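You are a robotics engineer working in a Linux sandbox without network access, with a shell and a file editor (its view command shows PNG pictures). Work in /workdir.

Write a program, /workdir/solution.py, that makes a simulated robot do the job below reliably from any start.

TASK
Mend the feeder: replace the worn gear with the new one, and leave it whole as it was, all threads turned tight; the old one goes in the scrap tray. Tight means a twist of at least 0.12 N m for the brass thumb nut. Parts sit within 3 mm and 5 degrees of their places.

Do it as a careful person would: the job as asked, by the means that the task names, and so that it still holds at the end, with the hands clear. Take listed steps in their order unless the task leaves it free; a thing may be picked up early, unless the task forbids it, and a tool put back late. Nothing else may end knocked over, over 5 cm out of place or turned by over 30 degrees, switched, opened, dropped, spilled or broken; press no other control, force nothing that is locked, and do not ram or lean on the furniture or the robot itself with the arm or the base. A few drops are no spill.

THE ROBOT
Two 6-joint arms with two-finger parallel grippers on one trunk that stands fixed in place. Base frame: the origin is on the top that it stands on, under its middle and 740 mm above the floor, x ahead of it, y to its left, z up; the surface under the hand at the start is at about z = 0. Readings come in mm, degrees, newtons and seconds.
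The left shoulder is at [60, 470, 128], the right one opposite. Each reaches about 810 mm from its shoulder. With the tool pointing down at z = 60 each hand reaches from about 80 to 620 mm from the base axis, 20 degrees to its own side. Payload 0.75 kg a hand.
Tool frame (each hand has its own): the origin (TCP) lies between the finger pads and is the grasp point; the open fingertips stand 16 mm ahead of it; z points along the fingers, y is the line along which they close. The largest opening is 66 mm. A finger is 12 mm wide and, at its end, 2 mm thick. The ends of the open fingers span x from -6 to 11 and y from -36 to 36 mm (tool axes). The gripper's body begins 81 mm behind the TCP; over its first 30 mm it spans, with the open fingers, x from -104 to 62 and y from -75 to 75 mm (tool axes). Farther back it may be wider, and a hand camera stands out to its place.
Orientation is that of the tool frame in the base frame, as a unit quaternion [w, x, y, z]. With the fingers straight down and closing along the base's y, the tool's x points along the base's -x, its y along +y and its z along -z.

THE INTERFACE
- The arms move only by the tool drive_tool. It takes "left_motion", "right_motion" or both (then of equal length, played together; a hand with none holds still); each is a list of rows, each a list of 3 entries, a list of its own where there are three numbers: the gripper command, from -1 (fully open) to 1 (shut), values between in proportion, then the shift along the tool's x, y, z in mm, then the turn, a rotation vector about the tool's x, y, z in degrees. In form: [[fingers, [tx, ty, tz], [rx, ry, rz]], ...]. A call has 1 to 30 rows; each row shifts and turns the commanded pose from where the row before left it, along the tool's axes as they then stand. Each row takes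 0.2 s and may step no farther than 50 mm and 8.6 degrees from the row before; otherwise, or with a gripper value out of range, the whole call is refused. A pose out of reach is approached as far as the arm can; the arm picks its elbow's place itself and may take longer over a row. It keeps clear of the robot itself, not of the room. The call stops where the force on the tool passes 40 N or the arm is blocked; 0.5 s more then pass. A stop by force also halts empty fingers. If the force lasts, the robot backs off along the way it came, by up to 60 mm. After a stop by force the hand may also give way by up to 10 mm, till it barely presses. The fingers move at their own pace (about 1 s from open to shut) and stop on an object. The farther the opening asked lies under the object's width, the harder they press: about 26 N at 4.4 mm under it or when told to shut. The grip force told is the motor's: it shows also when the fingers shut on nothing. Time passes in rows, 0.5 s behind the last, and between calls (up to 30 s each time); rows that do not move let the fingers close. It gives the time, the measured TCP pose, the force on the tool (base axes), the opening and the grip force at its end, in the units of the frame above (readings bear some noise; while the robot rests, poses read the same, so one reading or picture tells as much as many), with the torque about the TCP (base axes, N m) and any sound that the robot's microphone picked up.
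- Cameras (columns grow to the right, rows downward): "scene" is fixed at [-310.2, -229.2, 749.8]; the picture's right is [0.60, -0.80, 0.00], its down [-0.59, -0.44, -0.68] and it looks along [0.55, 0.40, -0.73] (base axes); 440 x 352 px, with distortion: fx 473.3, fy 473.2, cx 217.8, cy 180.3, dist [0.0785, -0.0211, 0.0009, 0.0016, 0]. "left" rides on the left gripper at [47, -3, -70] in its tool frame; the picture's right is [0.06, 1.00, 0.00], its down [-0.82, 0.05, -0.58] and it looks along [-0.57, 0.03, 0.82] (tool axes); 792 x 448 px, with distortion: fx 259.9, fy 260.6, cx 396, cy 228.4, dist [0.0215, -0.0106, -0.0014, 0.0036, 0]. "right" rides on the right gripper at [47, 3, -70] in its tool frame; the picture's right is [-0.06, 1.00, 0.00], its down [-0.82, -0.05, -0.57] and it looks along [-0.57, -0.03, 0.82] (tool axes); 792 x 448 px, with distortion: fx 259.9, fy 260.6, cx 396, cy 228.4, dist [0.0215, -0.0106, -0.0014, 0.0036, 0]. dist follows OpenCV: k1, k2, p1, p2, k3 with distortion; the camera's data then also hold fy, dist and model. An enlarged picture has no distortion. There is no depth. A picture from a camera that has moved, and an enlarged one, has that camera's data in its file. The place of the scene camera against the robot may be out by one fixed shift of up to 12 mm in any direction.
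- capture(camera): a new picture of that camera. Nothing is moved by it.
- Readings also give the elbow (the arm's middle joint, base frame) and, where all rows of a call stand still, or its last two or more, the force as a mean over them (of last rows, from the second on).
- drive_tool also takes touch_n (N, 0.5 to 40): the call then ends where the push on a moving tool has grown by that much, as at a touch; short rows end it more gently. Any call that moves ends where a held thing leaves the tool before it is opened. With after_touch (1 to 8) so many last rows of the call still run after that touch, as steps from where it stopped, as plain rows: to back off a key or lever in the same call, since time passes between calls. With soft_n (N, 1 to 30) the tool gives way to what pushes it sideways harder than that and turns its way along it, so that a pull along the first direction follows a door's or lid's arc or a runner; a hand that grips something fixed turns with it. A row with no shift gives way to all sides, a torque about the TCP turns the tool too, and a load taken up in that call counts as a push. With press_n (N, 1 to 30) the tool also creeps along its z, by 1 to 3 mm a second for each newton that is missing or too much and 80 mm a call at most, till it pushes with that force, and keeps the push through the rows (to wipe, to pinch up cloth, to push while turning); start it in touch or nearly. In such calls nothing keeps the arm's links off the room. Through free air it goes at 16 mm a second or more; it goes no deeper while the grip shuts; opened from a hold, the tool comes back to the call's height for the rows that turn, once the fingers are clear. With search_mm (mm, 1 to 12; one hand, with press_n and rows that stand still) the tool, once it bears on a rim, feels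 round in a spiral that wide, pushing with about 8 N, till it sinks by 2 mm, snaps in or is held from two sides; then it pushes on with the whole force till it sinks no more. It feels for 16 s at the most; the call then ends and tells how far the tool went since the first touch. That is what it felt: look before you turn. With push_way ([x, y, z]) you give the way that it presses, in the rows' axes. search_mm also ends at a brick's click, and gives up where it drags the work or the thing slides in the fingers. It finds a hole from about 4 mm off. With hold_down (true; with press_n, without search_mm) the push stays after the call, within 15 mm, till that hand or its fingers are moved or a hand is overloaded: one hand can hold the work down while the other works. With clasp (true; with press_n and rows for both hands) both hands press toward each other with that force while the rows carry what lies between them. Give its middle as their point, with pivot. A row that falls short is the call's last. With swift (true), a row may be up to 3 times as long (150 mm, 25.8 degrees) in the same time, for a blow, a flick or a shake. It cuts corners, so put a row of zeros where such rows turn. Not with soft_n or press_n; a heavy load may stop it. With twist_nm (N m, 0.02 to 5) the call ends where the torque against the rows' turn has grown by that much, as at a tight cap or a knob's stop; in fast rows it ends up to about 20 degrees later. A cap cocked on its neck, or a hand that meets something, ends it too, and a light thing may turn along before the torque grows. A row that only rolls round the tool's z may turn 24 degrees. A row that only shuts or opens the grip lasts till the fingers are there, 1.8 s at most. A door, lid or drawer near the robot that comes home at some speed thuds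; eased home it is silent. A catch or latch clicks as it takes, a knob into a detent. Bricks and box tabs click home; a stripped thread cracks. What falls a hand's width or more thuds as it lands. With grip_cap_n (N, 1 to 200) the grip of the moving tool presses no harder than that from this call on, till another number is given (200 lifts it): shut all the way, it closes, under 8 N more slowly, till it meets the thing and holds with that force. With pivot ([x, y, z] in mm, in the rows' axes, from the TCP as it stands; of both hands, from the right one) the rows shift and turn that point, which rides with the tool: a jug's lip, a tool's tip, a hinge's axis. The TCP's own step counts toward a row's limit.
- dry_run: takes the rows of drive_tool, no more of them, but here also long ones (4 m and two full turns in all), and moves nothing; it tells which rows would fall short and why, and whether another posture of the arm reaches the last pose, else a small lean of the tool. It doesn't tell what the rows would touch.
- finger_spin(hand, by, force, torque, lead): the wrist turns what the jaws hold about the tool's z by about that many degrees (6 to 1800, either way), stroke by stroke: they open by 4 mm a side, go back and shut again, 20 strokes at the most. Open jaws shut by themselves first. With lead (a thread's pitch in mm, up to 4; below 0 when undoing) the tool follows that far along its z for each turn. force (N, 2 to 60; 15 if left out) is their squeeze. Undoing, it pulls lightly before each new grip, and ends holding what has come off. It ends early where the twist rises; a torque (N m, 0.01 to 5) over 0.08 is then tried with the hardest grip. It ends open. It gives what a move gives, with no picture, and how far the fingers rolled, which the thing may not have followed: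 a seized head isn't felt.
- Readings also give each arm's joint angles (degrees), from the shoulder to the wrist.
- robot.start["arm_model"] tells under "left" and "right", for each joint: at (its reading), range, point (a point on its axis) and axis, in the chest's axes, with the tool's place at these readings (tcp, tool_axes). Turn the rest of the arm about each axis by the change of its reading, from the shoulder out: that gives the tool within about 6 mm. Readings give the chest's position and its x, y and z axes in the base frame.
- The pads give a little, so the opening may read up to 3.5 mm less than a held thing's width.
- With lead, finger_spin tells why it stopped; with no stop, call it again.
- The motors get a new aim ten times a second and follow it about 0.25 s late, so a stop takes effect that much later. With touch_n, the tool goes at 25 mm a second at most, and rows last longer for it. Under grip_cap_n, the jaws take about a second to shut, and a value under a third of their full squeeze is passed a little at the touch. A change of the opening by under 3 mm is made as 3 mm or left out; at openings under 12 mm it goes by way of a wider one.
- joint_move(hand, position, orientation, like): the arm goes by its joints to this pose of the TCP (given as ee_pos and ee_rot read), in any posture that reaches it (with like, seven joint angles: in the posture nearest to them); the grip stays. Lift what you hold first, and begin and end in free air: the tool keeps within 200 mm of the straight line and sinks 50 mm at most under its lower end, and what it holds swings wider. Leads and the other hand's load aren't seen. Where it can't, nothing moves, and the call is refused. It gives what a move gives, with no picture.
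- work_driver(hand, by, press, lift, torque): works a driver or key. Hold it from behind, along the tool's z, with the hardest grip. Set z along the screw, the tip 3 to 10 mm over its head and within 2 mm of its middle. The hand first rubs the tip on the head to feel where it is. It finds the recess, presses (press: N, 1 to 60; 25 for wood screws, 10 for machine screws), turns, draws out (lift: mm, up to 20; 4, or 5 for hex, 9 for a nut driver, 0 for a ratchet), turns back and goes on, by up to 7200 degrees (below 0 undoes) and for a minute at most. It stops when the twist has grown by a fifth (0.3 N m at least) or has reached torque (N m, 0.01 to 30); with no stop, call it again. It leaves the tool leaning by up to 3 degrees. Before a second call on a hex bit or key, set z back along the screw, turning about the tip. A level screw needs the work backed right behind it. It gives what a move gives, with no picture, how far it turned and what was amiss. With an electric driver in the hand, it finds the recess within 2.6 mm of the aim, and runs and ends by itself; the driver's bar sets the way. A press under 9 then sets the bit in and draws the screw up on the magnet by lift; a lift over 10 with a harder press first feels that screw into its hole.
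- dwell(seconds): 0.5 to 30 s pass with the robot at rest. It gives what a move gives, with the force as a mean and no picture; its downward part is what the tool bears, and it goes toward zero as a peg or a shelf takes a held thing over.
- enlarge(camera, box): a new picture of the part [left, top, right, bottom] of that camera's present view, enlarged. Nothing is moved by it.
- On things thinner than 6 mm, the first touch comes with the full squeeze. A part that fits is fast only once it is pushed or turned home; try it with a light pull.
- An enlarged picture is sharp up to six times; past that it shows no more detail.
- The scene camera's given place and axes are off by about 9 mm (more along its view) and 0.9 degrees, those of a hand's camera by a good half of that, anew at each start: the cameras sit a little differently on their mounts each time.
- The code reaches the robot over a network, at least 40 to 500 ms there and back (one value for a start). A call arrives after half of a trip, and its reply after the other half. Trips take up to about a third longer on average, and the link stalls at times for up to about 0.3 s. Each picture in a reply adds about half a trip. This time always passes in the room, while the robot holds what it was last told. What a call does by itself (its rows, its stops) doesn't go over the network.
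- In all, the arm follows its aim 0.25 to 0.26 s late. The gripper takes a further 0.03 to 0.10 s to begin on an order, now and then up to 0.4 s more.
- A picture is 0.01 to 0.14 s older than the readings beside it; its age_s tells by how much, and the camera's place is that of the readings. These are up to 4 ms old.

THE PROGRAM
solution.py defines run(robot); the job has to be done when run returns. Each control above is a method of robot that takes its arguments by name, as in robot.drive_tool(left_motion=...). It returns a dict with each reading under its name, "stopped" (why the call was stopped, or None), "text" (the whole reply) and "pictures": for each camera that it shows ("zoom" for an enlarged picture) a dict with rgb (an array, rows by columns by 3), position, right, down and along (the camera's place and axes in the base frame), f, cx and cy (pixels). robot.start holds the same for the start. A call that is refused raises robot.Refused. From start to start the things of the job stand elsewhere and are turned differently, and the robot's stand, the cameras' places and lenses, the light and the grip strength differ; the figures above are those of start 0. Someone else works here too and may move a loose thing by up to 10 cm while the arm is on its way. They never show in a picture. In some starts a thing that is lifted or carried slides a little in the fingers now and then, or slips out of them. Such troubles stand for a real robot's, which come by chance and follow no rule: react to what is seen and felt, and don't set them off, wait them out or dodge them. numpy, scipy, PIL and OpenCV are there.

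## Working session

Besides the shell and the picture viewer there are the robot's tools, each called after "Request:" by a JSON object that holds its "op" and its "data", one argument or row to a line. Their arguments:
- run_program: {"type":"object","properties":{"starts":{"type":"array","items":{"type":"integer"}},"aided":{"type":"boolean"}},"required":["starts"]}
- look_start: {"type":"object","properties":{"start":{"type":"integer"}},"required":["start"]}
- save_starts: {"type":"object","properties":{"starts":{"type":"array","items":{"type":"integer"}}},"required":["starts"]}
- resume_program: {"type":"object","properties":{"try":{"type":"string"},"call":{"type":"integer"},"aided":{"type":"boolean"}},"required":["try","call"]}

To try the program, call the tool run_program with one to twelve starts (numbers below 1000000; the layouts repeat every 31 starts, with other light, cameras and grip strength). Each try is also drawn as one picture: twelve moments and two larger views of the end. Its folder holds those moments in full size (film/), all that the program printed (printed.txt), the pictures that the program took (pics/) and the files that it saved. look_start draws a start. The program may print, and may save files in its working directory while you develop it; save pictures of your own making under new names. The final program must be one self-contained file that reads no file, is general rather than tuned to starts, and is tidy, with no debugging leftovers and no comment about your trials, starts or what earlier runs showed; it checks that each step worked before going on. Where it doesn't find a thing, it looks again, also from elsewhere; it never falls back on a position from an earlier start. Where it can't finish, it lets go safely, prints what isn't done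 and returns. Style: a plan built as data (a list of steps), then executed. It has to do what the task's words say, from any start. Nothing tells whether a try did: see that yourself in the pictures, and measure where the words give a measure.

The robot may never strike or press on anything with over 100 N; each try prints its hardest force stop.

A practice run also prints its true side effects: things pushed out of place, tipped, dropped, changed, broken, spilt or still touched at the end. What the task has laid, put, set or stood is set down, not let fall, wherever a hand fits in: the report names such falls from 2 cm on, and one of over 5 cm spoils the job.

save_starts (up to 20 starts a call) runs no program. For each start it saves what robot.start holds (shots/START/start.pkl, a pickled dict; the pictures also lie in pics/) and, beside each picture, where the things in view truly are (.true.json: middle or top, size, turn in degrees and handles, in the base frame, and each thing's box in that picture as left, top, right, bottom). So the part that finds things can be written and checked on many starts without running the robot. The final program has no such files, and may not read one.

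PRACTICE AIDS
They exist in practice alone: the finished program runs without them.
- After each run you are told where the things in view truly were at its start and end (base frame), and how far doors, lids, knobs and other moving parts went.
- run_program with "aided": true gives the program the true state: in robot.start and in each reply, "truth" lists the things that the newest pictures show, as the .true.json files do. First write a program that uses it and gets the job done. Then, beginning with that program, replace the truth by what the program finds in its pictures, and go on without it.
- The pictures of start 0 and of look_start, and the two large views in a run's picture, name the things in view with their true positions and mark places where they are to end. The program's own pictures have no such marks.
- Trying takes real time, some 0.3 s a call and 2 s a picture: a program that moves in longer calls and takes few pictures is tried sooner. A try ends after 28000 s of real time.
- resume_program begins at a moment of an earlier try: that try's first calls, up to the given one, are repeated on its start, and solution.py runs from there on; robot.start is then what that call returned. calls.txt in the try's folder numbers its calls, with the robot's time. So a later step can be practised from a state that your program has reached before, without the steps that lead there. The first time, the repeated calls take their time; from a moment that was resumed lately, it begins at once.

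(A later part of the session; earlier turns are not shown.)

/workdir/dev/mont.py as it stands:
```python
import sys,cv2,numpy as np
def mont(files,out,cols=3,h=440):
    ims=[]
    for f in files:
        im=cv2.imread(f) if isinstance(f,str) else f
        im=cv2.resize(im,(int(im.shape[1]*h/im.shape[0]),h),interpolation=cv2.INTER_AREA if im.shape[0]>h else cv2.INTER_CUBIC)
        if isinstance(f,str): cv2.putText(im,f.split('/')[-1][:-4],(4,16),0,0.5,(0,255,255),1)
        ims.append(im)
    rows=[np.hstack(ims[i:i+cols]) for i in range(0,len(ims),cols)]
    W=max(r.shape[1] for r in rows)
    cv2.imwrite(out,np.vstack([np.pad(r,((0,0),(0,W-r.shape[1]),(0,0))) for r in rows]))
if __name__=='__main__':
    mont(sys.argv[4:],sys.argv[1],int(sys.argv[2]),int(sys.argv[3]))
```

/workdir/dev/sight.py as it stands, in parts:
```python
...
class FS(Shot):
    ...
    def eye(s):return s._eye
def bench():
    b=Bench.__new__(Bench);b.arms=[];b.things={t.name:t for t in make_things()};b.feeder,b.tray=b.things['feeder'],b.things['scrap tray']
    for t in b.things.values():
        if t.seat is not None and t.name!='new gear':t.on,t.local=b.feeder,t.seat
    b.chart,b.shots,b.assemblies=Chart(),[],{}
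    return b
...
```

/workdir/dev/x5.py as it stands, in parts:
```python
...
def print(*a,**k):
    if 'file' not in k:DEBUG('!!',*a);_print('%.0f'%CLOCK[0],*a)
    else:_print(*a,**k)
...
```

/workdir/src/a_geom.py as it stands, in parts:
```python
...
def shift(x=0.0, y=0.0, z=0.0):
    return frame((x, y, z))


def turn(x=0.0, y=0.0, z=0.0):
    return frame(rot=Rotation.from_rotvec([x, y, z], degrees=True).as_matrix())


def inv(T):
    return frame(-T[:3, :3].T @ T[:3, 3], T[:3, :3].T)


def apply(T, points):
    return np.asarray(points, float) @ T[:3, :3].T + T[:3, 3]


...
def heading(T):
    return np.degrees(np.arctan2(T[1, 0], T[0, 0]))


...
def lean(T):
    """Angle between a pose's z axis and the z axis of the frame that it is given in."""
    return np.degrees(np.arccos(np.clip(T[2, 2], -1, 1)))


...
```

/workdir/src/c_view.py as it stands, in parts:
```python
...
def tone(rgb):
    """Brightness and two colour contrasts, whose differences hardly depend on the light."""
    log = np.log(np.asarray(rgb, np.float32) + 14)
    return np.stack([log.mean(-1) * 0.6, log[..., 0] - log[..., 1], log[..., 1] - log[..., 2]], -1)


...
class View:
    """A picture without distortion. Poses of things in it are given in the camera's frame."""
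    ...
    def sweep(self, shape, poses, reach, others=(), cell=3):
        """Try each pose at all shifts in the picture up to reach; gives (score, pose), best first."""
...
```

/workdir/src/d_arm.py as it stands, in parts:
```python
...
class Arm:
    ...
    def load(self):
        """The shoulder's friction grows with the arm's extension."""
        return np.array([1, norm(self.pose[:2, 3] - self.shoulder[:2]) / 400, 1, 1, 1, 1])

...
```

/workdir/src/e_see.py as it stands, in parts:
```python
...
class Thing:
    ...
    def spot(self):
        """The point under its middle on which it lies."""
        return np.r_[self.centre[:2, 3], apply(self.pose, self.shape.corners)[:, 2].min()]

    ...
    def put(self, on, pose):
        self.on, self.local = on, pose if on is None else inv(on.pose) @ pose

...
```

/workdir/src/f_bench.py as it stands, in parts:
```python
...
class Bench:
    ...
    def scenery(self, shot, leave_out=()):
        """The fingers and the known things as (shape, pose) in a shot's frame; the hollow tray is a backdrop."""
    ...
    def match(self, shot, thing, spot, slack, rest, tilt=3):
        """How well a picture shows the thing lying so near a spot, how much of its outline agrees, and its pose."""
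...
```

```bash
cd /workdir; cat dev/build.py dev/xh.py dev/x5.py dev/xd.py dev/sight.py dev/show.py dev/lib.py dev/summ.py dev/ed.py dev/t5.py dev/t6.py
```

```text
import glob,sys
parts=sorted(glob.glob('/workdir/src/*.py'))
s=''.join(open(f).read() for f in parts)
for extra in sys.argv[1:]:s+='\n\n'+open(extra).read()
open('/workdir/solution.py','w').write(s)
import pickle,time,traceback,os,glob
np.set_printoptions(precision=2,suppress=True,linewidth=200)
LOG=[];TRACE=[];STATE={};CLOCK=[0]
OUT=open('debug.txt','w')
def DEBUG(*a):
    print('%.0f'%CLOCK[0],*[('%.2f'%x if isinstance(x,(float,np.floating)) else x) for x in a],file=OUT,flush=True)
def KEEP(shot,thing,seen):
    a=shot.arm
    LOG.append(dict(tag=thing.name if thing else 'overview',t=CLOCK[0],h=a.side,rgb=cv2.imencode('.jpg',shot.view.rgb,[1,96])[1],f=shot.view.f,c=shot.view.centre,cam=a.camera,pose=a.pose,w=a.opening,T=seen,
        things={t.name:inv(a.eye)@t.pose for t in JOB.placed()},held=a.held.name if a.held else None))
    return '#%d'%(len(LOG)-1)
def TRUTH(arm):
    if not AIDED:return ''
    r=arm.robot.capture(camera=arm.side)
    return [(t['name'][-8:],t['centre'],t['yaw'],t['tilt']) for t in r.get('truth',[]) if 'centre' in t and t['centre'][2]>40 and 'leaf' not in t['name']]
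class Spy:
    def __init__(s,r):s.r=r;s.start=r.start;s.n=0;s.last=None;s.Refused=r.Refused
    def __getattr__(s,k):
        def f(**kw):
            r=getattr(s.r,k)(**kw);s.n+=1
            if 'clock' in r:
                CLOCK[0]=r['clock'];s.last=r
                for h in('left','right'):
                    if h+'_motion' in kw:
                        a=JOB.arms[h=='right'];m=kw[h+'_motion']
                        TRACE.append('%d t%.1f %s n%d g%.2f %s p%s q%s F%s T%s w%.1f/%.0f %s'%(s.n,r['clock'],h[0],len(m),m[0][0],np.sum([x[1]+x[2] for x in m],0).round(1).tolist(),r[h+'_ee_pos'],np.array(r[h+'_joint angles'])[JOINTS].tolist(),r[h+'_force'],r[h+'_wrist_torque'],r[h+'_grip_width'],r[h+'_grip_force'],r['stopped'] or ''))
                extra=[l for l in r['text'].split('\n') if not l.startswith(('left_','right_','chest','clock','left joints','right joints')) and l.strip()]
                if extra and k!='capture':DEBUG('    TEXT',' | '.join(extra)[:300])
            return r
        return f
def snapshot(job):
    who=lambda o:None if o is None else o.side if isinstance(o,Arm) else o.name
    return dict(arms=[{k:(who(v) if k=='held' else v) for k,v in vars(a).items() if k not in('robot','lens','limits','stops')} for a in job.arms],
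        things={n:(who(t.on),t.local) for n,t in job.things.items()},bare=job.chart.bare.copy())
def restore(job,st):
    who=lambda n:None if n is None else job.things.get(n) or job.arms[n=='right']
    for a,d in zip(job.arms,st['arms']):d.pop('limits',0);vars(a).update(d);a.held=who(a.held)
    for n,(on,l) in st['things'].items():job.things[n].on=who(on);job.things[n].local=l
    job.chart.bare=st['bare']
def begin(robot):
    global JOB,AIDED
    AIDED='truth' in robot.start;spy=Spy(robot);first=0;CLOCK[0]=robot.start['clock']
    if robot.start['clock']>1:
        best=None
        for f in glob.glob('/workdir/runs/*/state.pkl'):
            S=pickle.load(open(f,'rb'))
            for i,st in S['steps'].items():
                d=abs(st['clock']-robot.start['clock'])+np.abs(np.array(st['q'])-np.r_[robot.start['left_joint angles'],robot.start['right_joint angles']]).max()
                if best is None or d<best[0]:best=(d,S,i,f)
        d,S,first,f=best;print('resume',f,first,d);spy.start=S['start'];JOB=Job(spy);restore(JOB,S['steps'][first]['job'])
        for a in JOB.arms:a.read(robot.start)
    else:JOB=Job(spy)
    STATE.update(start={k:v for k,v in spy.start.items() if k!='truth'},steps={})
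    return spy,JOB,first
def mark(spy,job,i):
    r=spy.dwell(seconds=0.5)
    STATE['steps'][i]=dict(clock=r['clock'],q=np.r_[r['left_joint angles'],r['right_joint angles']],job=pickle.loads(pickle.dumps(snapshot(job))))
    DEBUG('== step',i,PLAN[i][0].__name__,PLAN[i][1:],'call',spy.n)
def finish():
    open('trace.txt','w').write('\n'.join(TRACE))
    pickle.dump(LOG,open('log.pkl','wb'));pickle.dump(STATE,open('state.pkl','wb'))
_print=print
def print(*a,**k):
    if 'file' not in k:DEBUG('!!',*a);_print('%.0f'%CLOCK[0],*a)
    else:_print(*a,**k)
def run(robot):
  spy,job,first=begin(robot)
  try:
    for i,step in list(enumerate(PLAN))[first:]:
        mark(spy,job,i)
        if job.carry_out(*step):
            job.give_up();print('Not done from',i,step[0].__name__,step[1:]);return
    print('mended')
  except Exception:
    print(traceback.format_exc()[-700:])
  finally:finish()
# dev only: let things fall on purpose to practise the recovery
DROP=dict(p=0.4,rng=None,rows=None,done=set())
_note=Job.note_held
def note_held(self,arm,thing,goal,grip,release=None):
    _note(self,arm,thing,goal,grip,release)
    if DROP['rng'] is None:DROP['rng']=np.random.default_rng(int(abs(arm.zero).sum()*1000+CLOCK[0]*10))
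    DROP['z']=arm.pose[2,3];key=(thing.name,max(STATE['steps'])>8)
    DROP['rows']=None
    if key not in DROP['done'] and DROP['rng'].random()<DROP['p']:
        DROP['rows']=int(DROP['rng'].integers(0,16))
    DROP['key']=key
Job.note_held=note_held
_drive=Arm.drive
def drive(self,aims,**o):
    if self.held and DROP['rows'] is not None:
        for k,aim in enumerate(aims):
            if self.forward(aim-self.aim+self.joints+self.bias)[0][2,3]>DROP['z']+14:DROP['rows']-=1
            if DROP['rows']<0:
                DROP['rows']=None;DROP['done'].add(DROP['key'])
                _drive(self,aims[:k+1],**o)
                DEBUG('!! DROP',self.held.name,'at',self.held.pose[:3,3])
                self.asked=self.opening+5;_drive(self,[self.aim]);self.asked=0
                return _drive(self,[self.aim])
    return _drive(self,aims,**o)
Arm.drive=drive
from lib import *
DEBUG=lambda *a:None
class FA:
    def __init__(s,e):s.camera=e['cam'];s.side=e['h'];s.table_tint=np.zeros(2)
class FS(Shot):
    def __init__(s,e):
        s.view=V(e);s.arm=FA(e);s.fingers=finger_shape(round(e['w']));s._eye=e['pose']@e['cam']
    @property
    def eye(s):return s._eye
def bench():
    b=Bench.__new__(Bench);b.arms=[];b.things={t.name:t for t in make_things()};b.feeder,b.tray=b.things['feeder'],b.things['scrap tray']
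    for t in b.things.values():
        if t.seat is not None and t.name!='new gear':t.on,t.local=b.feeder,t.seat
    b.chart,b.shots,b.assemblies=Chart(),[],{}
    return b
if __name__=='__main__':
    L=load(sys.argv[1]);b=bench()
    for i in sys.argv[2:]:
        sh=FS(L[int(i)]);thing=b.feeder;shape=b.assembly()
        others=b.scenery(sh,[thing,b.tray]+[t for t in b.things.values() if t.on is thing])
        for spot in sh.spots(thing)[:3]:
            guesses=[inv(sh.eye)@shift(*spot)@turn(z=yaw)@shift(*-thing.middle) for yaw in range(0,360,15)]
            t=time.time();sw=sh.view.sweep(shape,guesses,(0.7*thing.radius+4)*sh.view.f/apply(guesses[0],shape.middle)[2],others,2)
            print(i,spot,[(round(s,2),round(heading(sh.eye@p)),(sh.eye@p)[:3,3].round().tolist()) for s,p in sw[:4]],time.time()-t)
            seen,share,_=sh.view.locate(shape,guesses,0.7*thing.radius+4,[10,10,10,3,3,8],others,shift(*thing.middle),keep=1)
            print('   ',share,(sh.eye@seen)[:3,3],heading(sh.eye@seen),thing.middle,thing.radius)
from lib import *
# usage: show.py run idx... [-h height] [-c cols] [-p] (plain) [-f] (full)
args=sys.argv[2:];h=380;cols=3;plain='-p' in args;full='-f' in args;args=[a for a in args if a not in('-p','-f')]
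if '-h' in args:i=args.index('-h');h=int(args[i+1]);del args[i:i+2]
if '-c' in args:i=args.index('-c');cols=int(args[i+1]);del args[i:i+2]
L=load(sys.argv[1]);TH={t.name:t for t in make_things()};ims=[]
for i in args:
    e=L[int(i)];v=V(e)
    if e['T'] is None or plain:im=(255*(v.rgb/255.)**0.75).astype(np.uint8)[:,:,::-1].copy()
    else:
        hide=[(finger_shape(round(e['w'])),inv(e['cam']))]+[(TH[n].shape,T) for n,T in e['things'].items() if n not in(e['tag'],'scrap tray')]
        im=draw(v,[(TH[e['tag']].shape,e['T'])],hide=hide,crop=not full)
    im=cv2.resize(im,(im.shape[1]*h//im.shape[0],h),interpolation=cv2.INTER_AREA);cv2.putText(im,'#%s %s t%.0f'%(i,e['tag'],e['t']),(4,16),0,.55,(0,255,255),1);ims.append(im)
mont(ims,'/workdir/tmp/m.png',cols,h)
import glob,pickle,sys,json,time
sys.path.insert(0,'/workdir/dev')
for f in sorted(glob.glob('/workdir/src/[a-z]_*.py')): exec(compile(open(f).read(),f,'exec'))
from mont import mont
np.set_printoptions(precision=2,suppress=True,linewidth=200)
def draw(v,things,scale=2,gamma=0.7,hide=(),crop=True):
    im=(255*(v.rgb/255.)**gamma).astype(np.uint8)[:,:,::-1]
    im=cv2.resize(im,None,fx=scale,fy=scale,interpolation=cv2.INTER_CUBIC);allp=[]
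    for i,(s,T) in enumerate(things):
        p,n,st,w,k=v.outline(s,T,[t for j,t in enumerate(things) if j!=i]+list(hide))
        if len(p)==0:continue
        px=v.project(apply(T,p));o,c=v.find_edges(px,n,st,2.5);allp.append(px)
        for q,oo,cc in zip(px,o,c):
            col=(0,255,0) if cc>.3 and abs(oo)<1.5 else (255,0,255)
            cv2.circle(im,tuple(np.round(((q+.5)*scale-.5)*4).astype(int)),4,col,-1,cv2.LINE_AA,2)
    if crop and allp:
        a=np.vstack(allp);lo=np.maximum(0,(a.min(0)-25)*scale).astype(int);hi=((a.max(0)+25)*scale).astype(int)
        im=im[lo[1]:hi[1],lo[0]:hi[0]]
    return im
def ortho(v,T,z,ext=(-60,60,-50,50),s=8):
    xs=np.arange(ext[0],ext[1],1/s);ys=np.arange(ext[3],ext[2],-1/s)
    X,Y=np.meshgrid(xs,ys);px=v.project(apply(T,np.stack([X,Y,X*0+z],-1))).astype(np.float32)
    im=cv2.remap(v.rgb,px[...,0],px[...,1],cv2.INTER_CUBIC)
    im=(255*(im/255.)**0.7).astype(np.uint8)[:,:,::-1].copy()
    for x in range(int(np.ceil(ext[0]/5))*5,ext[1],5):
        for y in range(int(np.ceil(ext[2]/5))*5,ext[3],5):
            cv2.circle(im,(int((x-ext[0])*s),int((ext[3]-y)*s)),1 if (x%10 or y%10) else 2,(255,0,255),-1)
        if x%10==0:cv2.putText(im,str(x),(int((x-ext[0])*s)-8,12),0,.4,(0,255,255),1)
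    for y in range(int(np.ceil(ext[2]/10))*10,ext[3],10):cv2.putText(im,str(y),(0,int((ext[3]-y)*s)+4),0,.4,(0,255,255),1)
    return im
class V(View):
    def __init__(s,e):
        s.rgb=cv2.imdecode(e['rgb'],1);s.coarse={};s.f=e['f'];s.centre=e['c'];s.size=np.array(s.rgb.shape[1::-1]);s.smooth=cv2.GaussianBlur(s.rgb.astype(np.float32),(0,0),0.9)
def load(run):return pickle.load(open(glob.glob(f'/workdir/runs/{run}*/log.pkl')[0],'rb'))
def sheet(ims,cols,h,out='/workdir/tmp/m.png'):
    fs=[]
    for i,im in enumerate(ims):cv2.imwrite(f'/workdir/tmp/d{i}.png',im);fs.append(f'/workdir/tmp/d{i}.png')
    mont(fs,out,cols,h)
import sys,re,glob,numpy as np
for pat in sys.argv[1:]:
  for f in sorted(glob.glob(f'/workdir/runs/{pat}*/debug.txt')):
    step='';pecks={};tight={};seated={};tr=[];pull={};strokes={};end=''
    for l in open(f):
        w=l.split()
        if '== step' in l:step=w[3]
        elif w[1:2]==['landed']:pecks[step]=pecks.get(step,0)+1
        elif w[1:2]==['tight']:tight[step]=max(tight.get(step,0),-float(w[3]))
        elif w[1:2]==['pulled']:pull[step]=pull.get(step,0)+1
        elif w[1:2]==['!!']:
            if 'mended' in l:end=w[0]
            else:tr.append('%s@%s:%s'%(w[0],step,' '.join(w[3:])[:60]))
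    print(f.split('/')[-2],'end',end,'pecks',list(pecks.values()),'pulls',list(pull.values()),'tight',list(tight.values()))
    for t in tr:print('      ',t)
def sub(path, old, new):
    path='/workdir/src/'+path+'.py' if '/' not in path else path
    s=open(path).read()
    assert s.count(old)==1,(path,old,s.count(old))
    open(path,'w').write(s.replace(old,new))
def between(path,a,b,new):
    path='/workdir/src/'+path+'.py'
    s=open(path).read();i=s.index(a);k=s.index(b,i)
    open(path,'w').write(s[:i]+new+s[k:])
import lib
from lib import *
lib.DEBUG=lambda *a:0
import os
TH={t.name:t for t in make_things()}
FL={'035_start2':[39,40,155,156,193,194,197,210,214,215,216,217]}
if not os.path.exists('/workdir/tmp/nuts.pkl'):
  D=[]
  for f in sorted(glob.glob('/workdir/runs/03[0-9]*/log.pkl')):
    L=pickle.load(open(f,'rb'));run=f.split('/')[-2]
    for i,e in enumerate(L):
        if 'nut' not in e['tag'] or e['T'] is None or e['held']:continue
        W=e['pose']@e['cam']@e['T']
        if W[2,3]>40 or 20<lean(W)<160:continue
        v=V(e);terms=[5,5,5,1,1,5],[],shift(z=7)
        fit=v.fit(NUT,e['T'],terms[0],(),(5,3,2.5),about=terms[2]);T,s,_=sharpen(v,NUT,fit,*terms)
        if s<0.6:continue
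        D.append((run,i,e,T,s,i in FL.get(run,())))
  pickle.dump(D,open('/workdir/tmp/nuts.pkl','wb'))
D=pickle.load(open('/workdir/tmp/nuts.pkl','rb'))
flip=shift(z=9.5)@turn(y=180)@shift(z=-9.5);R=[]
for run,i,e,T,s,fl in D:
    v=V(e)
    if inv(T)[2,3]>0:T=T@flip
    x,y,_=inv(T)[:3,3];T=T@turn(z=np.degrees(np.arctan2(y,x)))
    def rip(lines):
        light=tone(v.colours(v.project(apply(T,lines))))[...,0]
        return np.percentile(np.abs(light-cv2.blur(light,(11,1))).mean(1),30)
    a,b=rip(BOSS[2]),rip(BOSS[3])
    R.append((a*1000,b*1000,fl,run,i,norm(T[:3,3]),s))
for r in R:
    if r[2]:print('flipped',np.array(r[:2]),r[3:])
up=sorted([r for r in R if not r[2]],key=lambda r:-(r[0]-1.8*r[1]))
for r in up[:8]:print('up',np.array(r[:2]),r[3:])
print(len(up))
from lib import *
def rip(v,T,lines):
    light=tone(v.colours(v.project(apply(T,lines))))[...,0]
    return np.percentile(np.abs(light-cv2.blur(light,(11,1))).mean(1),30)
G=[];C=[];C0=[];F=[]
cross=lambda xs,z:np.array([np.linspace((x,-11,z),(x,11,z),60) for x in xs])
for f in sorted(glob.glob('/workdir/runs/0[23][01895]_*/log.pkl')):
    if f.split('/')[-2][:3] not in('028','029','030','031','035'):continue
    L=pickle.load(open(f,'rb'))
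    for i,e in enumerate(L):
        if e['T'] is None or e['held']:continue
        W=e['pose']@e['cam']@e['T']
        if e['tag']=='new gear' and W[2,3]<25 and lean(W)<20:
            v=V(e);eye=inv(e['T'])[:3,3];T=e['T']@turn(z=np.degrees(np.arctan2(eye[1],eye[0])))
            if 140<norm(eye)<215:G.append((rip(v,T,TEETH[2])/rip(v,T,TEETH[3]),v.ripple(TEETH[2],T)/v.ripple(TEETH[3],T)))
        if e['tag']=='cover' and W[2,3]<25:
            v=V(e);T=e['T']
            if lean(W)>160:
                T=T@shift(z=3)@turn(y=180)@shift(z=-3);F.append((rip(v,T,KNOB[2])/rip(v,T,KNOB[3]),v.ripple(KNOB[2],T)/v.ripple(KNOB[3],T)))
            elif norm(inv(T)[:3,3])>140 and lean(W)<20:C.append((rip(v,T,KNOB[2])/rip(v,T,KNOB[3]),v.ripple(KNOB[2],T)/v.ripple(KNOB[3],T)))
for X in(G,C,F):print(np.sort(X,0).T[:,:14],len(X))
```

```bash
cd /workdir; cat runs/036_start3/debug.txt | cut -c1-220 | head -120; cd dev; python3 show.py 036_start3 3 19 36 21 54 57 -p -c 2 -h 380
```

```text
869 !! resume /workdir/runs/035_start3/state.pkl 11 0.00
871 == step 11 fit ('cover',) call 1
871   grip cost 255.77 slant 16.00 rest 180 to 132.00 room 8.68
877   cover 25 0.81 [ 2.52 -1.88 -0.68  0.04 -1.77  0.12] at [249.12 128.53  17.67] #0
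879   cover 6 0.69 [ 0.4   0.58  0.55  0.05 -0.18 -0.03] at [248.76 127.92  17.11] #1
886   take cover [ 0.22  0.21  0.78 -0.51 -0.39 -0.28] -0.10
887   opening 28.80
891   place cover 44.45 [252. 336.] -30.00
895   room 8.79 #2
900     lower [257.42 347.23  26.91] 4.30
901     lower [257.96 346.75  23.36] 9.30
902     lower [258.33 347.09  22.91] 20.00
902   down cover [251.65 334.65   0.62] 130.31
911   identify cover [  0.4    0.35   3.71 -21.8 ] [215.07 336.59 -13.41] 0.64 #3
911 !! Trouble: the cover is not to be seen.
918   overview #4
921   overview #5
924   overview #6
933   overview #7
936   overview #8
939   overview #9
939   sighting cover 0.69 [326.68   1.15  -0.75] 87.91 2.26
939   sighting cover 0.60 [115.52 -76.19   8.51] -158.60 0.48
939   sighting cover 0.58 [168.9   36.99  -2.37] 117.58 0.15
939   sighting cover 0.57 [352.24 120.84   0.96] 102.06 0.11
939   sighting cover 0.55 [ 69.71 298.64  -2.72] -119.44 0.22
948   identify cover [  0.47   0.45 -18.14 -25.79] [122.66 -77.72   7.22] 0.39 #10
957   identify cover [  0.16   0.46 -13.43   5.76] [178.07  20.38  16.98] 123.39 #11
961   identify cover [  0.36   0.35 -74.18 -72.6 ] [ 83.42 300.62  14.48] 123.90 #12
966   identify cover [ 0.53  0.64 15.54 69.94] [317.59  -5.49  16.29] 128.21 #13
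966   cover 3 0.60 [ 0.29  4.75 -4.59  0.33 -0.56  0.54] at [315.33  -4.3   22.35] #14
969   cover 10 0.56 [-2.69  6.89 -9.37  0.27  0.08  0.1 ] at [311.26  -6.67  33.32] #15
969   mark 3.14
972   identify cover [  0.58   0.37  40.83 -30.26] [355.99  90.67  -4.66] 3.20 #16
972   cover 3 0.48 [ 0.15  0.1   0.94  0.26 -0.06  0.65] at [355.87  90.8   -3.71] #17
976   cover 10 0.31 [13.13 -3.38  1.26 -0.02 -0.02  1.22] at [356.81 104.33  -2.45] #18
976   sighting cover 0.95 [259.89 337.82  15.17] -27.50 124.12
976   sighting cover 0.85 [316.36 -14.03  12.19] -92.40 124.30
976   sighting cover 0.67 [334.3  240.02  16.29] -79.45 123.98
976   sighting cover 0.66 [339.7  115.54  10.16] -77.70 123.68
976   sighting cover 0.65 [ 100.05 -134.86   14.33] -68.28 124.16
976   sighting cover 0.61 [-76.45 436.27  13.9 ] -1.11 123.90
976   sighting cover 0.58 [174.44 -24.33  16.28] -59.00 124.07
987   identify cover [  0.4    0.36   2.34 -19.74] [214.84 340.77  10.55] 0.85 #19
994   identify cover [  0.4    0.32 -53.98 -90.03] [ 115.38 -130.59   -4.21] 0.15 #20
998   identify cover [ 0.56  0.68 28.39 83.26] [328.51  10.79  18.95] 123.60 #21
998   cover 3 0.65 [ 4.92 -0.25  0.12 -0.26 -0.14 -0.1 ] at [328.8   15.7   18.72] #22
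1003   cover 10 0.54 [-3.51 -3.78 -7.79  0.3   0.17  0.05] at [320.07  12.59  19.91] #23
1003   mark 2.40
1012   identify cover [  0.38   0.42 -59.13 -39.79] [326.31 271.65  19.16] 124.36 #24
1015   identify cover [  0.34   0.46 -77.14 -18.22] [336.43 112.85  15.28] 124.77 #25
1018   feeder 25 0.99 [ 1.74  0.44 -0.33  0.16 -0.48  0.33] at [204.19  41.33  -0.34] #26
1018   sighting cover 0.64 [216.61  64.48  58.26] 117.40 0.98
1025   identify cover [  0.31   0.37 -98.47 -28.58] [210.22  23.52  69.54] 119.32 #27
1030   overview #28
1032   overview #29
1036   overview #30
1043   overview #31
1046   overview #32
1049   overview #33
1049   sighting cover 0.68 [ 146.4  -161.03   -8.14] -158.30 0.28
1049   sighting cover 0.60 [119.42 -73.27   1.39] -158.39 0.20
1058   identify cover [   0.21    0.43 -155.4   -35.45] [ 151.33 -150.66    9.77] 124.44 #34
1061   identify cover [  0.48   0.43 -12.29 -34.76] [123.82 -75.71   1.15] 0.58 #35
1061   sighting cover 0.88 [326.48   3.48  13.54] -92.23 127.05
1061   sighting cover 0.73 [257.39 343.38  14.83] -28.24 124.10
1061   sighting cover 0.62 [322.22 -37.65  12.25] -92.18 125.17
1061   sighting cover 0.58 [321.15 270.73  16.86] -95.07 123.99
1076   identify cover [  0.4    0.27   1.39 -57.44] [214.17 339.56   9.43] 0.83 #36
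1080   identify cover [ 0.55  0.63 27.   63.47] [308.33 -43.79  25.32] 125.19 #37
1080   cover 3 0.63 [ 1.67  1.39 -1.5   0.02 -0.09  0.12] at [307.69 -41.92  27.17] #38
1083   cover 10 0.57 [ 4.55  6.43 -7.34  0.2   0.11  0.1 ] at [305.62 -37.17  36.61] #39
1083   mark 3.71
1092   identify cover [  0.58   0.37  41.19 -47.67] [337.73   8.71 -22.82] 1.76 #40
1092   cover 3 0.58 [ 0.38 -0.83 -1.7   0.16 -0.12 -0.05] at [338.57   9.06 -24.53] #41
1099   identify cover [  0.43   0.39 -36.39 -56.22] [330.1  271.66   2.89] 0.73 #42
1103   feeder 25 0.99 [-1.28  0.99  0.21  0.19  0.3  -0.12] at [201.38  45.55   0.23] #43
1112   overview #44
1115   overview #45
1118   overview #46
1125   overview #47
1128   overview #48
1131   overview #49
1131   sighting cover 0.64 [114.61 -78.19 -10.62] -158.34 0.81
1131   sighting cover 0.60 [182.99  78.91  -2.45] -152.02 0.72
1131   sighting cover 0.57 [-88.43 242.52   1.17] 88.83 0.14
1131   sighting cover 0.55 [326.76 -38.7   -4.93] 87.85 0.29
1131   sighting cover 0.55 [ -79.53 -190.59    1.14] 91.45 0.30
1140   identify cover [  0.5    0.42   0.85 -40.71] [118.71 -75.    -9.13] 0.19 #50
1148   identify cover [  0.02   0.27 -38.59   1.74] [195.17  53.65  15.62] 124.01 #51
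1153   identify cover [  0.44   0.39 -31.21 -43.84] [-85.81 247.71   7.01] 0.84 #52
1164   identify cover [  0.46   0.32 -21.68 -82.3 ] [ -77.62 -150.09   -1.45] 0.03 #53
1169   identify cover [ 0.57  0.6  34.29 41.82] [323.81 -37.8   27.09] 127.90 #54
1169   cover 3 0.40 [ 0.56  1.51  0.48  0.38 -1.57  0.95] at [323.64 -38.16  27.65] #55
1172   cover 10 0.54 [-0.27  1.86  3.24 -0.21  1.14 -0.9 ] at [319.95 -37.63  27.35] #56
1172   grip cost 175.43 slant 34.00 rest 124 to 38.00 room 30.56
1179   cover 25 0.57 [-10.38   7.63  10.55  -0.03   0.16  -0.15] at [307.42 -26.67  27.77] #57
1179 !! Trouble: the cover is not to be seen.
1192   overview #58
1195   overview #59
1198   overview #60
1207   overview #61
1210   overview #62
1214   overview #63
1214   sighting cover 0.65 [ 145.47 -157.98   -8.32] -158.52 0.34
1214   sighting cover 0.61 [116.58 -74.53   5.64] -158.96 1.63
1214   sighting cover 0.60 [315.49   7.57  -1.87] 84.84 2.22
1214   sighting cover 0.57 [165.79  37.52  -0.69] 117.42 0.17
1214   sighting cover 0.57 [330.81 169.61  -0.74] 87.39 0.06
1224   identify cover [  0.27   0.37 -87.07 -64.47] [ 101.05 -125.88    7.18] 124.10 #64
1227   identify cover [  0.46   0.43 -23.85 -35.64] [123.46 -74.88  -0.9 ] 0.86 #65
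1236   identify cover [ 0.    0.   -2.88 -0.  ] [203.75  38.82  15.03] 124.00 #66
1239   identify cover [  0.55   0.3   27.84 -78.49] [315.46 -11.64  20.36] 1.89 #67
1239   cover 3 0.60 [-3.49 -0.8   1.56  0.2   0.05  0.09] at [314.97  -8.1   21.93] #68
1242   cover 10 0.56 [  5.08  -4.48 -17.79  -0.72  -0.21  -0.23] at [310.13 -12.76   4.12] #69
1242   mark 0.81
1246   identify cover [  0.31   0.41 -95.9  -34.65] [301.04 154.74  11.48] 123.97 #70
1246   sighting cover 0.97 [256.49 338.6   14.63] -27.87 124.08
1246   sighting cover 0.75 [326.87 -46.62   6.68] -92.21 126.84
1246   sighting cover 0.68 [329.43 269.83  16.64] -79.51 123.74
```

View /workdir/tmp/m.png

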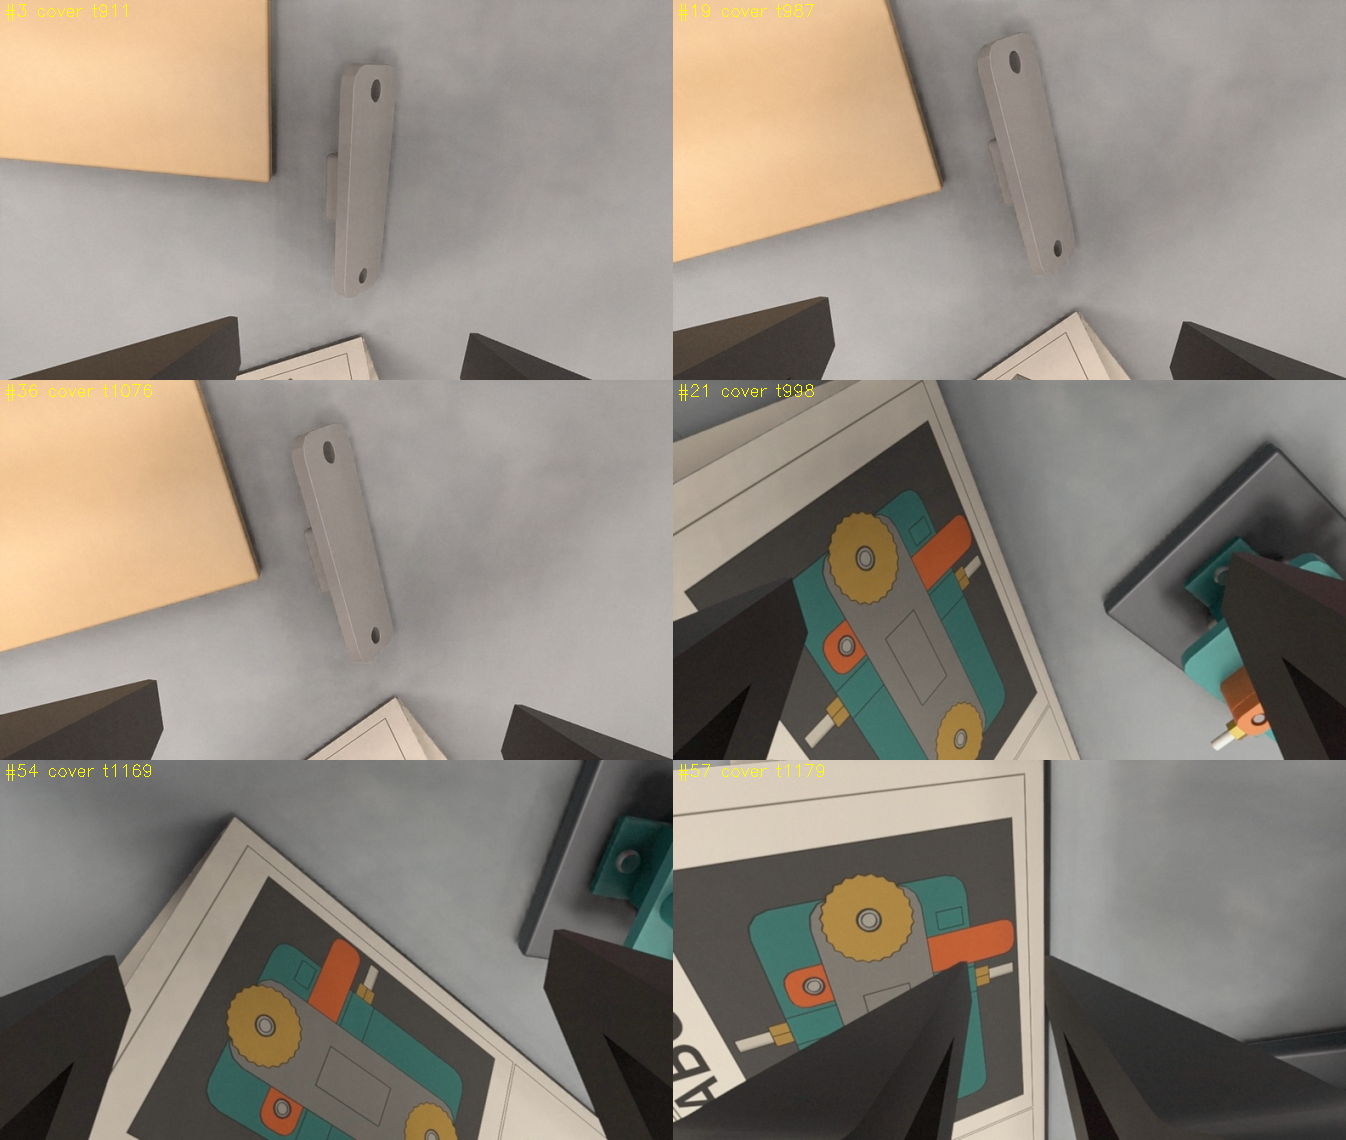

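```bash
cd /workdir/dev; cat > t7.py <<'E'
from sight import *
L=load('036_start3');b=bench();th=b.things['cover']
for i in (3,19,36):
    e=L[i];sh=FS(e);prior=sh.eye@e['things']['cover']
    for t in b.things.values():t.on,t.local=None,None
    th.put(None,prior)
    for slack in (36,24,16,10):
        t=time.time()
        ms=[b.match(sh,th,th.spot,slack,r) for r in th.distinct]
        print(i,slack,[(round(m[0],2),round(m[1]),m[2][:3,3].round().tolist(),round(heading(m[2]))) for m in ms],round(time.time()-t,1))
    rest=th.rests[1];about=inv(rest.pose)@shift(*rest.centre)
    guesses=[inv(sh.eye)@shift(*th.spot)@turn(z=yaw)@rest.pose for yaw in range(0,360,12)]
    scale=sh.view.f/apply(guesses[0],th.shape.middle)[2];cell=int(np.clip(scale*th.shape.size/70,2,6));print('cell',cell,scale)
    for c in (cell,2):
      for sl in (36,10):
        sw=sh.view.sweep(th.shape,guesses,sl*scale,b.scenery(sh,[th]),c)
        print('  ',c,sl,[(round(s,2),round(heading(sh.eye@p)),(sh.eye@p)[:2,3].round().tolist()) for s,p in sw[:5]])
E
python3 t7.py
```

```text
3 36 [(np.float64(0.41), 5, [215.0, 337.0, -13.0], 150), (np.float64(0.35), -22, [219.0, 330.0, 28.0], 150)] 0.5
3 24 [(np.float64(0.39), -2, [219.0, 334.0, -13.0], 150), (np.float64(0.35), -22, [219.0, 330.0, 28.0], 150)] 0.4
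3 16 [(np.float64(0.37), -21, [223.0, 332.0, -13.0], 150), (np.float64(0.35), -21, [219.0, 330.0, 27.0], 150)] 0.4
3 10 [(np.float64(0.37), -45, [228.0, 330.0, -13.0], 150), (np.float64(0.29), -73, [226.0, 327.0, 29.0], 150)] 0.4
cell 3 2.823041005753793
   3 36 [(np.float64(0.32), 156, [223.0, 328.0]), (np.float64(0.26), -24, [224.0, 334.0]), (np.float64(0.22), 144, [217.0, 331.0]), (np.float64(0.2), -36, [222.0, 336.0]), (np.float64(0.19), 60, [242.0, 301.0])]
   3 10 [(np.float64(0.21), 156, [237.0, 322.0]), (np.float64(0.18), -24, [260.0, 348.0]), (np.float64(0.17), -36, [260.0, 349.0]), (np.float64(0.16), 168, [238.0, 322.0]), (np.float64(0.14), 144, [253.0, 339.0])]
   2 36 [(np.float64(0.27), 156, [223.0, 326.0]), (np.float64(0.2), -24, [225.0, 334.0]), (np.float64(0.19), 144, [217.0, 332.0]), (np.float64(0.18), 60, [242.0, 301.0]), (np.float64(0.17), -36, [222.0, 336.0])]
   2 10 [(np.float64(0.19), 156, [237.0, 322.0]), (np.float64(0.16), -24, [259.0, 348.0]), (np.float64(0.15), -36, [260.0, 348.0]), (np.float64(0.13), 168, [240.0, 321.0]), (np.float64(0.12), 144, [253.0, 339.0])]
19 36 [(np.float64(0.39), -2, [216.0, 340.0, 11.0], 150), (np.float64(0.36), -20, [218.0, 331.0, 24.0], 150)] 0.5
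19 24 [(np.float64(0.38), -17, [223.0, 336.0, 11.0], 150), (np.float64(0.36), -29, [219.0, 330.0, 24.0], 150)] 0.4
19 16 [(np.float64(0.3), -106, [230.0, 327.0, -13.0], 150), (np.float64(0.32), -61, [224.0, 328.0, 24.0], 150)] 0.4
19 10 [(np.float64(0.37), -73, [241.0, 326.0, 9.0], 152), (np.float64(0.27), -114, [233.0, 323.0, 27.0], 150)] 0.4
cell 3 2.8225913925327757
   3 36 [(np.float64(0.34), 156, [216.0, 329.0]), (np.float64(0.28), -24, [218.0, 337.0]), (np.float64(0.22), 144, [222.0, 326.0]), (np.float64(0.21), 60, [239.0, 298.0]), (np.float64(0.21), -36, [220.0, 337.0])]
   3 10 [(np.float64(0.19), 156, [243.0, 321.0]), (np.float64(0.19), -24, [258.0, 348.0]), (np.float64(0.16), 168, [246.0, 323.0]), (np.float64(0.15), -36, [262.0, 348.0]), (np.float64(0.15), -12, [252.0, 330.0])]
   2 36 [(np.float64(0.3), 156, [216.0, 329.0]), (np.float64(0.25), -24, [219.0, 337.0]), (np.float64(0.21), 60, [239.0, 298.0]), (np.float64(0.19), -36, [220.0, 337.0]), (np.float64(0.18), 144, [223.0, 326.0])]
   2 10 [(np.float64(0.17), -24, [258.0, 349.0]), (np.float64(0.16), 156, [252.0, 313.0]), (np.float64(0.14), -36, [262.0, 348.0]), (np.float64(0.14), -12, [252.0, 330.0]), (np.float64(0.13), 168, [246.0, 323.0])]
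36 36 [(np.float64(0.4), 3, [214.0, 340.0, 9.0], 151), (np.float64(0.36), -17, [209.0, 334.0, 23.0], 150)] 0.5
36 24 [(np.float64(0.38), -16, [216.0, 338.0, 9.0], 151), (np.float64(0.35), -37, [216.0, 331.0, 23.0], 150)] 0.4
36 16 [(np.float64(0.39), -58, [234.0, 329.0, 8.0], 152), (np.float64(0.34), -62, [219.0, 329.0, 24.0], 150)] 0.4
36 10 [(np.float64(0.36), -73, [254.0, 347.0, 4.0], 152), (np.float64(0.71), 106, [254.0, 347.0, 14.0], -28)] 0.4
cell 3 2.821022770263597
   3 36 [(np.float64(0.35), 156, [209.0, 330.0]), (np.float64(0.29), -24, [212.0, 339.0]), (np.float64(0.21), -36, [213.0, 339.0]), (np.float64(0.2), 144, [207.0, 330.0]), (np.float64(0.2), 60, [238.0, 302.0])]
   3 10 [(np.float64(0.2), -24, [255.0, 349.0]), (np.float64(0.15), 168, [245.0, 324.0]), (np.float64(0.14), 156, [250.0, 317.0]), (np.float64(0.14), -36, [258.0, 349.0]), (np.float64(0.14), 144, [251.0, 343.0])]
   2 36 [(np.float64(0.32), 156, [210.0, 331.0]), (np.float64(0.26), -24, [211.0, 339.0]), (np.float64(0.19), 60, [237.0, 302.0]), (np.float64(0.18), -36, [214.0, 339.0]), (np.float64(0.17), 144, [207.0, 330.0])]
   2 10 [(np.float64(0.17), -24, [255.0, 349.0]), (np.float64(0.13), 168, [245.0, 323.0]), (np.float64(0.13), -36, [258.0, 349.0]), (np.float64(0.12), 144, [251.0, 343.0]), (np.float64(0.12), 156, [250.0, 317.0])]
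```

```bash
cd /workdir/dev; cat > t8.py <<'E'
from sight import *
import lib
b=bench()
def setgain(g,off):
    def edge_map(self, cell, sector, ways):
        if cell not in self.coarse:
            tones = cv2.GaussianBlur(tone(self.smooth), (0, 0), 0.6 * cell)[::cell, ::cell]
            self.coarse[cell] = np.gradient(tones, axis=(1, 0))
        key = cell, sector, ways.tobytes()
        if key not in self.coarse:
            dx, dy = self.coarse[cell]
            c, s = np.float32([np.cos(sector * np.pi / 8), np.sin(sector * np.pi / 8)])
            across = np.max(cv2.split(cv2.transform(c * dx + s * dy, ways)), 0)
            lengthwise = np.sqrt(cv2.transform((c * dy - s * dx) ** 2, np.ones((1, 3))))
            x=(across - 0.7 * lengthwise-off).clip(0)
            self.coarse[key] = ((g*x).clip(0, 255) if g>1 else 300*x/(x+g)).clip(0,255).astype(np.uint8)
        return self.coarse[key]
    View.edge_map=edge_map
cases=[]
for f in sorted(glob.glob('/workdir/runs/03[1456]*/debug.txt')):
    run=f.split('/')[-2];idx=[int(l.split('#')[-1]) for l in open(f) if ' identify ' in l and '#' in l]
    if not idx:continue
    try:L=load(run)
    except Exception:continue
    cases+=[(run,i,L[i]) for i in idx]
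print(len(cases))
import random;random.seed(1)
R={}
G=[(2550,0),(8000,0.002),(0.02,0.002)]
for run,i,e in cases:
    if run.startswith('036') and i not in(3,19,36,21,54):continue
    out=[]
    for g in G:
        setgain(*g);sh=FS(e);th=b.things[e['tag']]
        for t in b.things.values():t.on,t.local=None,None
        for n,T in e['things'].items():b.things[n].put(None,sh.eye@T)
        ms=[b.match(sh,th,th.spot,36,r,12 if th.spot[2]>30 else 3) for r in th.distinct]
        s,_,p=max(ms,key=lambda m:(m[0]>0.55,m[1]));out.append((round(float(s),2),round(lean(p)),p[:2,3].round().tolist()))
    if max(o[0] for o in out)>0.55:print(run,i,e['tag'],out,'<<<<' if np.ptp([o[0] for o in out])>0.15 else '',flush=True)
E
timeout 560 python3 t8.py
```

```text
237
034_start23 3 first nut [(0.85, 0, [138.0, -134.0]), (0.86, 1, [138.0, -134.0]), (0.85, 0, [138.0, -134.0])] 
035_start0 11 scrap tray [(1.0, 0, [145.0, -111.0]), (0.73, 0, [145.0, -114.0]), (1.0, 0, [145.0, -111.0])] <<<<
035_start0 12 new gear [(1.0, 0, [188.0, 213.0]), (1.0, 0, [188.0, 213.0]), (1.0, 0, [188.0, 213.0])] 
035_start0 103 lever [(0.6, 57, [309.0, 16.0]), (0.6, 57, [309.0, 17.0]), (0.6, 57, [309.0, 17.0])] 
035_start0 106 lever [(0.99, 1, [111.0, 38.0]), (0.99, 1, [111.0, 38.0]), (0.99, 1, [111.0, 38.0])] 
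035_start0 111 lever [(1.0, 1, [226.0, 105.0]), (1.0, 1, [226.0, 105.0]), (1.0, 1, [226.0, 105.0])] 
035_start0 129 worn gear [(0.59, 3, [118.0, -47.0]), (0.59, 3, [118.0, -47.0]), (0.59, 3, [118.0, -47.0])] 
035_start0 157 lever [(0.98, 0, [219.0, 337.0]), (0.98, 0, [219.0, 337.0]), (0.98, 0, [219.0, 337.0])] 
035_start0 190 first nut [(0.58, 88, [286.0, 7.0]), (0.44, 47, [285.0, 4.0]), (0.45, 91, [279.0, -5.0])] 
035_start0 197 first nut [(0.59, 89, [433.0, 165.0]), (0.57, 88, [429.0, 166.0]), (0.57, 88, [429.0, 166.0])] 
035_start0 200 first nut [(0.36, 42, [83.0, 75.0]), (0.39, 96, [82.0, 64.0]), (0.57, 102, [81.0, 64.0])] <<<<
035_start0 207 first nut [(0.51, 89, [414.0, 145.0]), (0.64, 90, [390.0, 162.0]), (0.4, 90, [410.0, 147.0])] <<<<
035_start0 227 first nut [(0.57, 88, [106.0, 200.0]), (0.58, 88, [106.0, 200.0]), (0.58, 88, [106.0, 200.0])] 
035_start0 243 first nut [(0.59, 89, [99.0, 74.0]), (0.58, 89, [99.0, 74.0]), (0.58, 89, [99.0, 74.0])] 
035_start0 255 first nut [(0.57, 89, [409.0, 151.0]), (0.61, 89, [409.0, 151.0]), (0.57, 89, [409.0, 151.0])] 
035_start0 261 first nut [(0.59, 89, [99.0, 74.0]), (0.59, 89, [99.0, 74.0]), (0.59, 89, [99.0, 74.0])] 
035_start0 277 first nut [(0.57, 89, [99.0, 74.0]), (0.57, 89, [99.0, 74.0]), (0.57, 89, [99.0, 74.0])] 
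035_start0 288 first nut [(0.62, 87, [272.0, 1.0]), (0.62, 87, [272.0, 1.0]), (0.61, 87, [272.0, 1.0])] 
035_start0 303 first nut [(0.59, 90, [340.0, -7.0]), (0.33, 90, [392.0, 11.0]), (0.33, 90, [392.0, 11.0])] <<<<
035_start1 11 scrap tray [(0.84, 3, [45.0, -177.0]), (0.96, 1, [46.0, -176.0]), (0.84, 3, [45.0, -177.0])] 
035_start1 12 new gear [(0.99, 1, [100.0, 176.0]), (0.99, 1, [100.0, 176.0]), (0.99, 1, [100.0, 176.0])] 
035_start1 97 worn gear [(0.63, 90, [283.0, 87.0]), (0.76, 90, [288.0, 74.0]), (0.64, 90, [283.0, 87.0])] 
035_start1 101 worn gear [(0.38, 90, [297.0, 133.0]), (0.56, 89, [289.0, 112.0]), (0.56, 89, [289.0, 112.0])] <<<<
035_start1 104 worn gear [(0.74, 4, [170.0, -6.0]), (0.74, 4, [170.0, -6.0]), (0.74, 4, [170.0, -6.0])] 
035_start1 109 worn gear [(0.84, 0, [60.0, -277.0]), (0.84, 0, [60.0, -277.0]), (0.84, 0, [60.0, -277.0])] 
035_start1 123 worn gear [(0.74, 1, [46.0, -174.0]), (0.85, 2, [45.0, -174.0]), (0.85, 2, [45.0, -174.0])] 
035_start1 172 first nut [(0.7, 2, [167.0, -152.0]), (0.7, 2, [167.0, -152.0]), (0.7, 2, [167.0, -152.0])] 
035_start1 178 first nut [(0.91, 0, [147.0, -162.0]), (0.91, 0, [147.0, -162.0]), (0.91, 0, [147.0, -162.0])] 
035_start2 11 scrap tray [(0.95, 1, [172.0, -247.0]), (0.95, 1, [172.0, -247.0]), (0.95, 1, [172.0, -247.0])] 
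035_start2 12 new gear [(0.98, 1, [136.0, 279.0]), (0.98, 1, [136.0, 279.0]), (0.98, 1, [136.0, 279.0])] 
035_start2 39 first nut [(0.65, 3, [228.0, -135.0]), (0.63, 3, [228.0, -135.0]), (0.65, 3, [228.0, -135.0])] 
035_start2 107 new gear [(0.74, 90, [96.0, 141.0]), (0.73, 90, [96.0, 141.0]), (0.74, 90, [96.0, 141.0])] 
035_start2 112 new gear [(1.0, 0, [223.0, 171.0]), (1.0, 0, [223.0, 171.0]), (1.0, 0, [223.0, 171.0])] 
035_start2 158 first nut [(0.88, 89, [112.0, -131.0]), (0.88, 89, [112.0, -131.0]), (0.88, 89, [112.0, -131.0])] 
035_start2 163 first nut [(0.86, 0, [53.0, -92.0]), (0.86, 0, [53.0, -92.0]), (0.86, 0, [53.0, -92.0])] 
035_start2 174 first nut [(0.86, 1, [175.0, -66.0]), (0.86, 1, [175.0, -66.0]), (0.86, 1, [175.0, -66.0])] 
035_start2 183 first nut [(0.79, 0, [176.0, -65.0]), (0.79, 1, [176.0, -65.0]), (0.79, 0, [176.0, -65.0])] 
035_start2 193 first nut [(0.61, 3, [214.0, -160.0]), (0.61, 3, [214.0, -160.0]), (0.62, 41, [219.0, -158.0])] 
035_start2 197 first nut [(0.69, 3, [214.0, -160.0]), (0.67, 3, [213.0, -160.0]), (0.69, 3, [214.0, -160.0])] 
035_start2 210 first nut [(0.72, 3, [213.0, -160.0]), (0.72, 3, [213.0, -160.0]), (0.72, 3, [213.0, -160.0])] 
035_start2 214 first nut [(0.69, 1, [212.0, -162.0]), (0.69, 1, [212.0, -162.0]), (0.69, 1, [212.0, -162.0])] 
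035_start3 11 scrap tray [(1.0, 1, [137.0, -113.0]), (0.85, 3, [137.0, -114.0]), (1.0, 1, [137.0, -113.0])] <<<<
035_start3 12 new gear [(0.99, 0, [109.0, 251.0]), (0.99, 0, [109.0, 251.0]), (0.99, 0, [109.0, 251.0])] 
035_start3 67 cover [(0.99, 1, [247.0, 130.0]), (0.99, 1, [247.0, 130.0]), (0.99, 1, [247.0, 130.0])] 
035_start3 97 worn gear [(0.7, 13, [202.0, 41.0]), (0.7, 13, [202.0, 41.0]), (0.7, 13, [202.0, 41.0])] 
035_start4 11 scrap tray [(0.95, 0, [118.0, -109.0]), (0.92, 1, [117.0, -110.0]), (0.95, 0, [118.0, -109.0])] 
035_start4 12 new gear [(1.0, 0, [153.0, 305.0]), (1.0, 0, [153.0, 305.0]), (1.0, 0, [153.0, 305.0])] 
035_start4 100 lever [(0.97, 1, [346.0, 365.0]), (0.97, 1, [346.0, 365.0]), (0.97, 1, [346.0, 365.0])] 
035_start4 105 lever [(0.95, 1, [161.0, 312.0]), (0.95, 1, [161.0, 312.0]), (0.95, 1, [161.0, 312.0])] 
035_start4 116 lever [(0.98, 1, [153.0, 289.0]), (0.98, 1, [153.0, 289.0]), (0.98, 1, [153.0, 289.0])] 
035_start4 152 first nut [(0.77, 0, [188.0, 168.0]), (0.77, 0, [188.0, 168.0]), (0.77, 0, [188.0, 168.0])] 
035_start4 192 second nut [(0.72, 2, [84.0, 128.0]), (0.71, 2, [84.0, 128.0]), (0.71, 2, [84.0, 128.0])] 
035_start4 203 second nut [(0.91, 89, [250.0, 381.0]), (0.92, 89, [250.0, 381.0]), (0.92, 89, [250.0, 381.0])] 
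035_start4 208 second nut [(0.87, 0, [253.0, 345.0]), (0.88, 0, [253.0, 345.0]), (0.88, 0, [253.0, 345.0])] 
035_start5 11 scrap tray [(0.88, 0, [134.0, -183.0]), (0.88, 0, [134.0, -183.0]), (0.88, 0, [134.0, -183.0])] 
035_start5 12 new gear [(1.0, 1, [68.0, 305.0]), (1.0, 1, [68.0, 305.0]), (1.0, 1, [68.0, 305.0])] 
035_start5 67 cover [(1.0, 6, [65.0, 160.0]), (1.0, 6, [65.0, 160.0]), (1.0, 6, [65.0, 160.0])] 
035_start5 102 lever [(0.93, 1, [211.0, -60.0]), (0.94, 1, [211.0, -60.0]), (0.93, 1, [211.0, -60.0])] 
035_start5 135 first nut [(0.69, 46, [100.0, -144.0]), (0.73, 46, [100.0, -144.0]), (0.73, 46, [100.0, -144.0])] 
035_start5 146 first nut [(0.86, 0, [104.0, -144.0]), (0.86, 0, [104.0, -144.0]), (0.86, 0, [104.0, -144.0])] 
036_start3 21 cover [(0.69, 124, [329.0, 11.0]), (0.69, 124, [329.0, 11.0]), (0.69, 124, [329.0, 11.0])] 
036_start3 54 cover [(0.61, 128, [324.0, -38.0]), (0.61, 128, [324.0, -38.0]), (0.57, 1, [335.0, 18.0])] 
```

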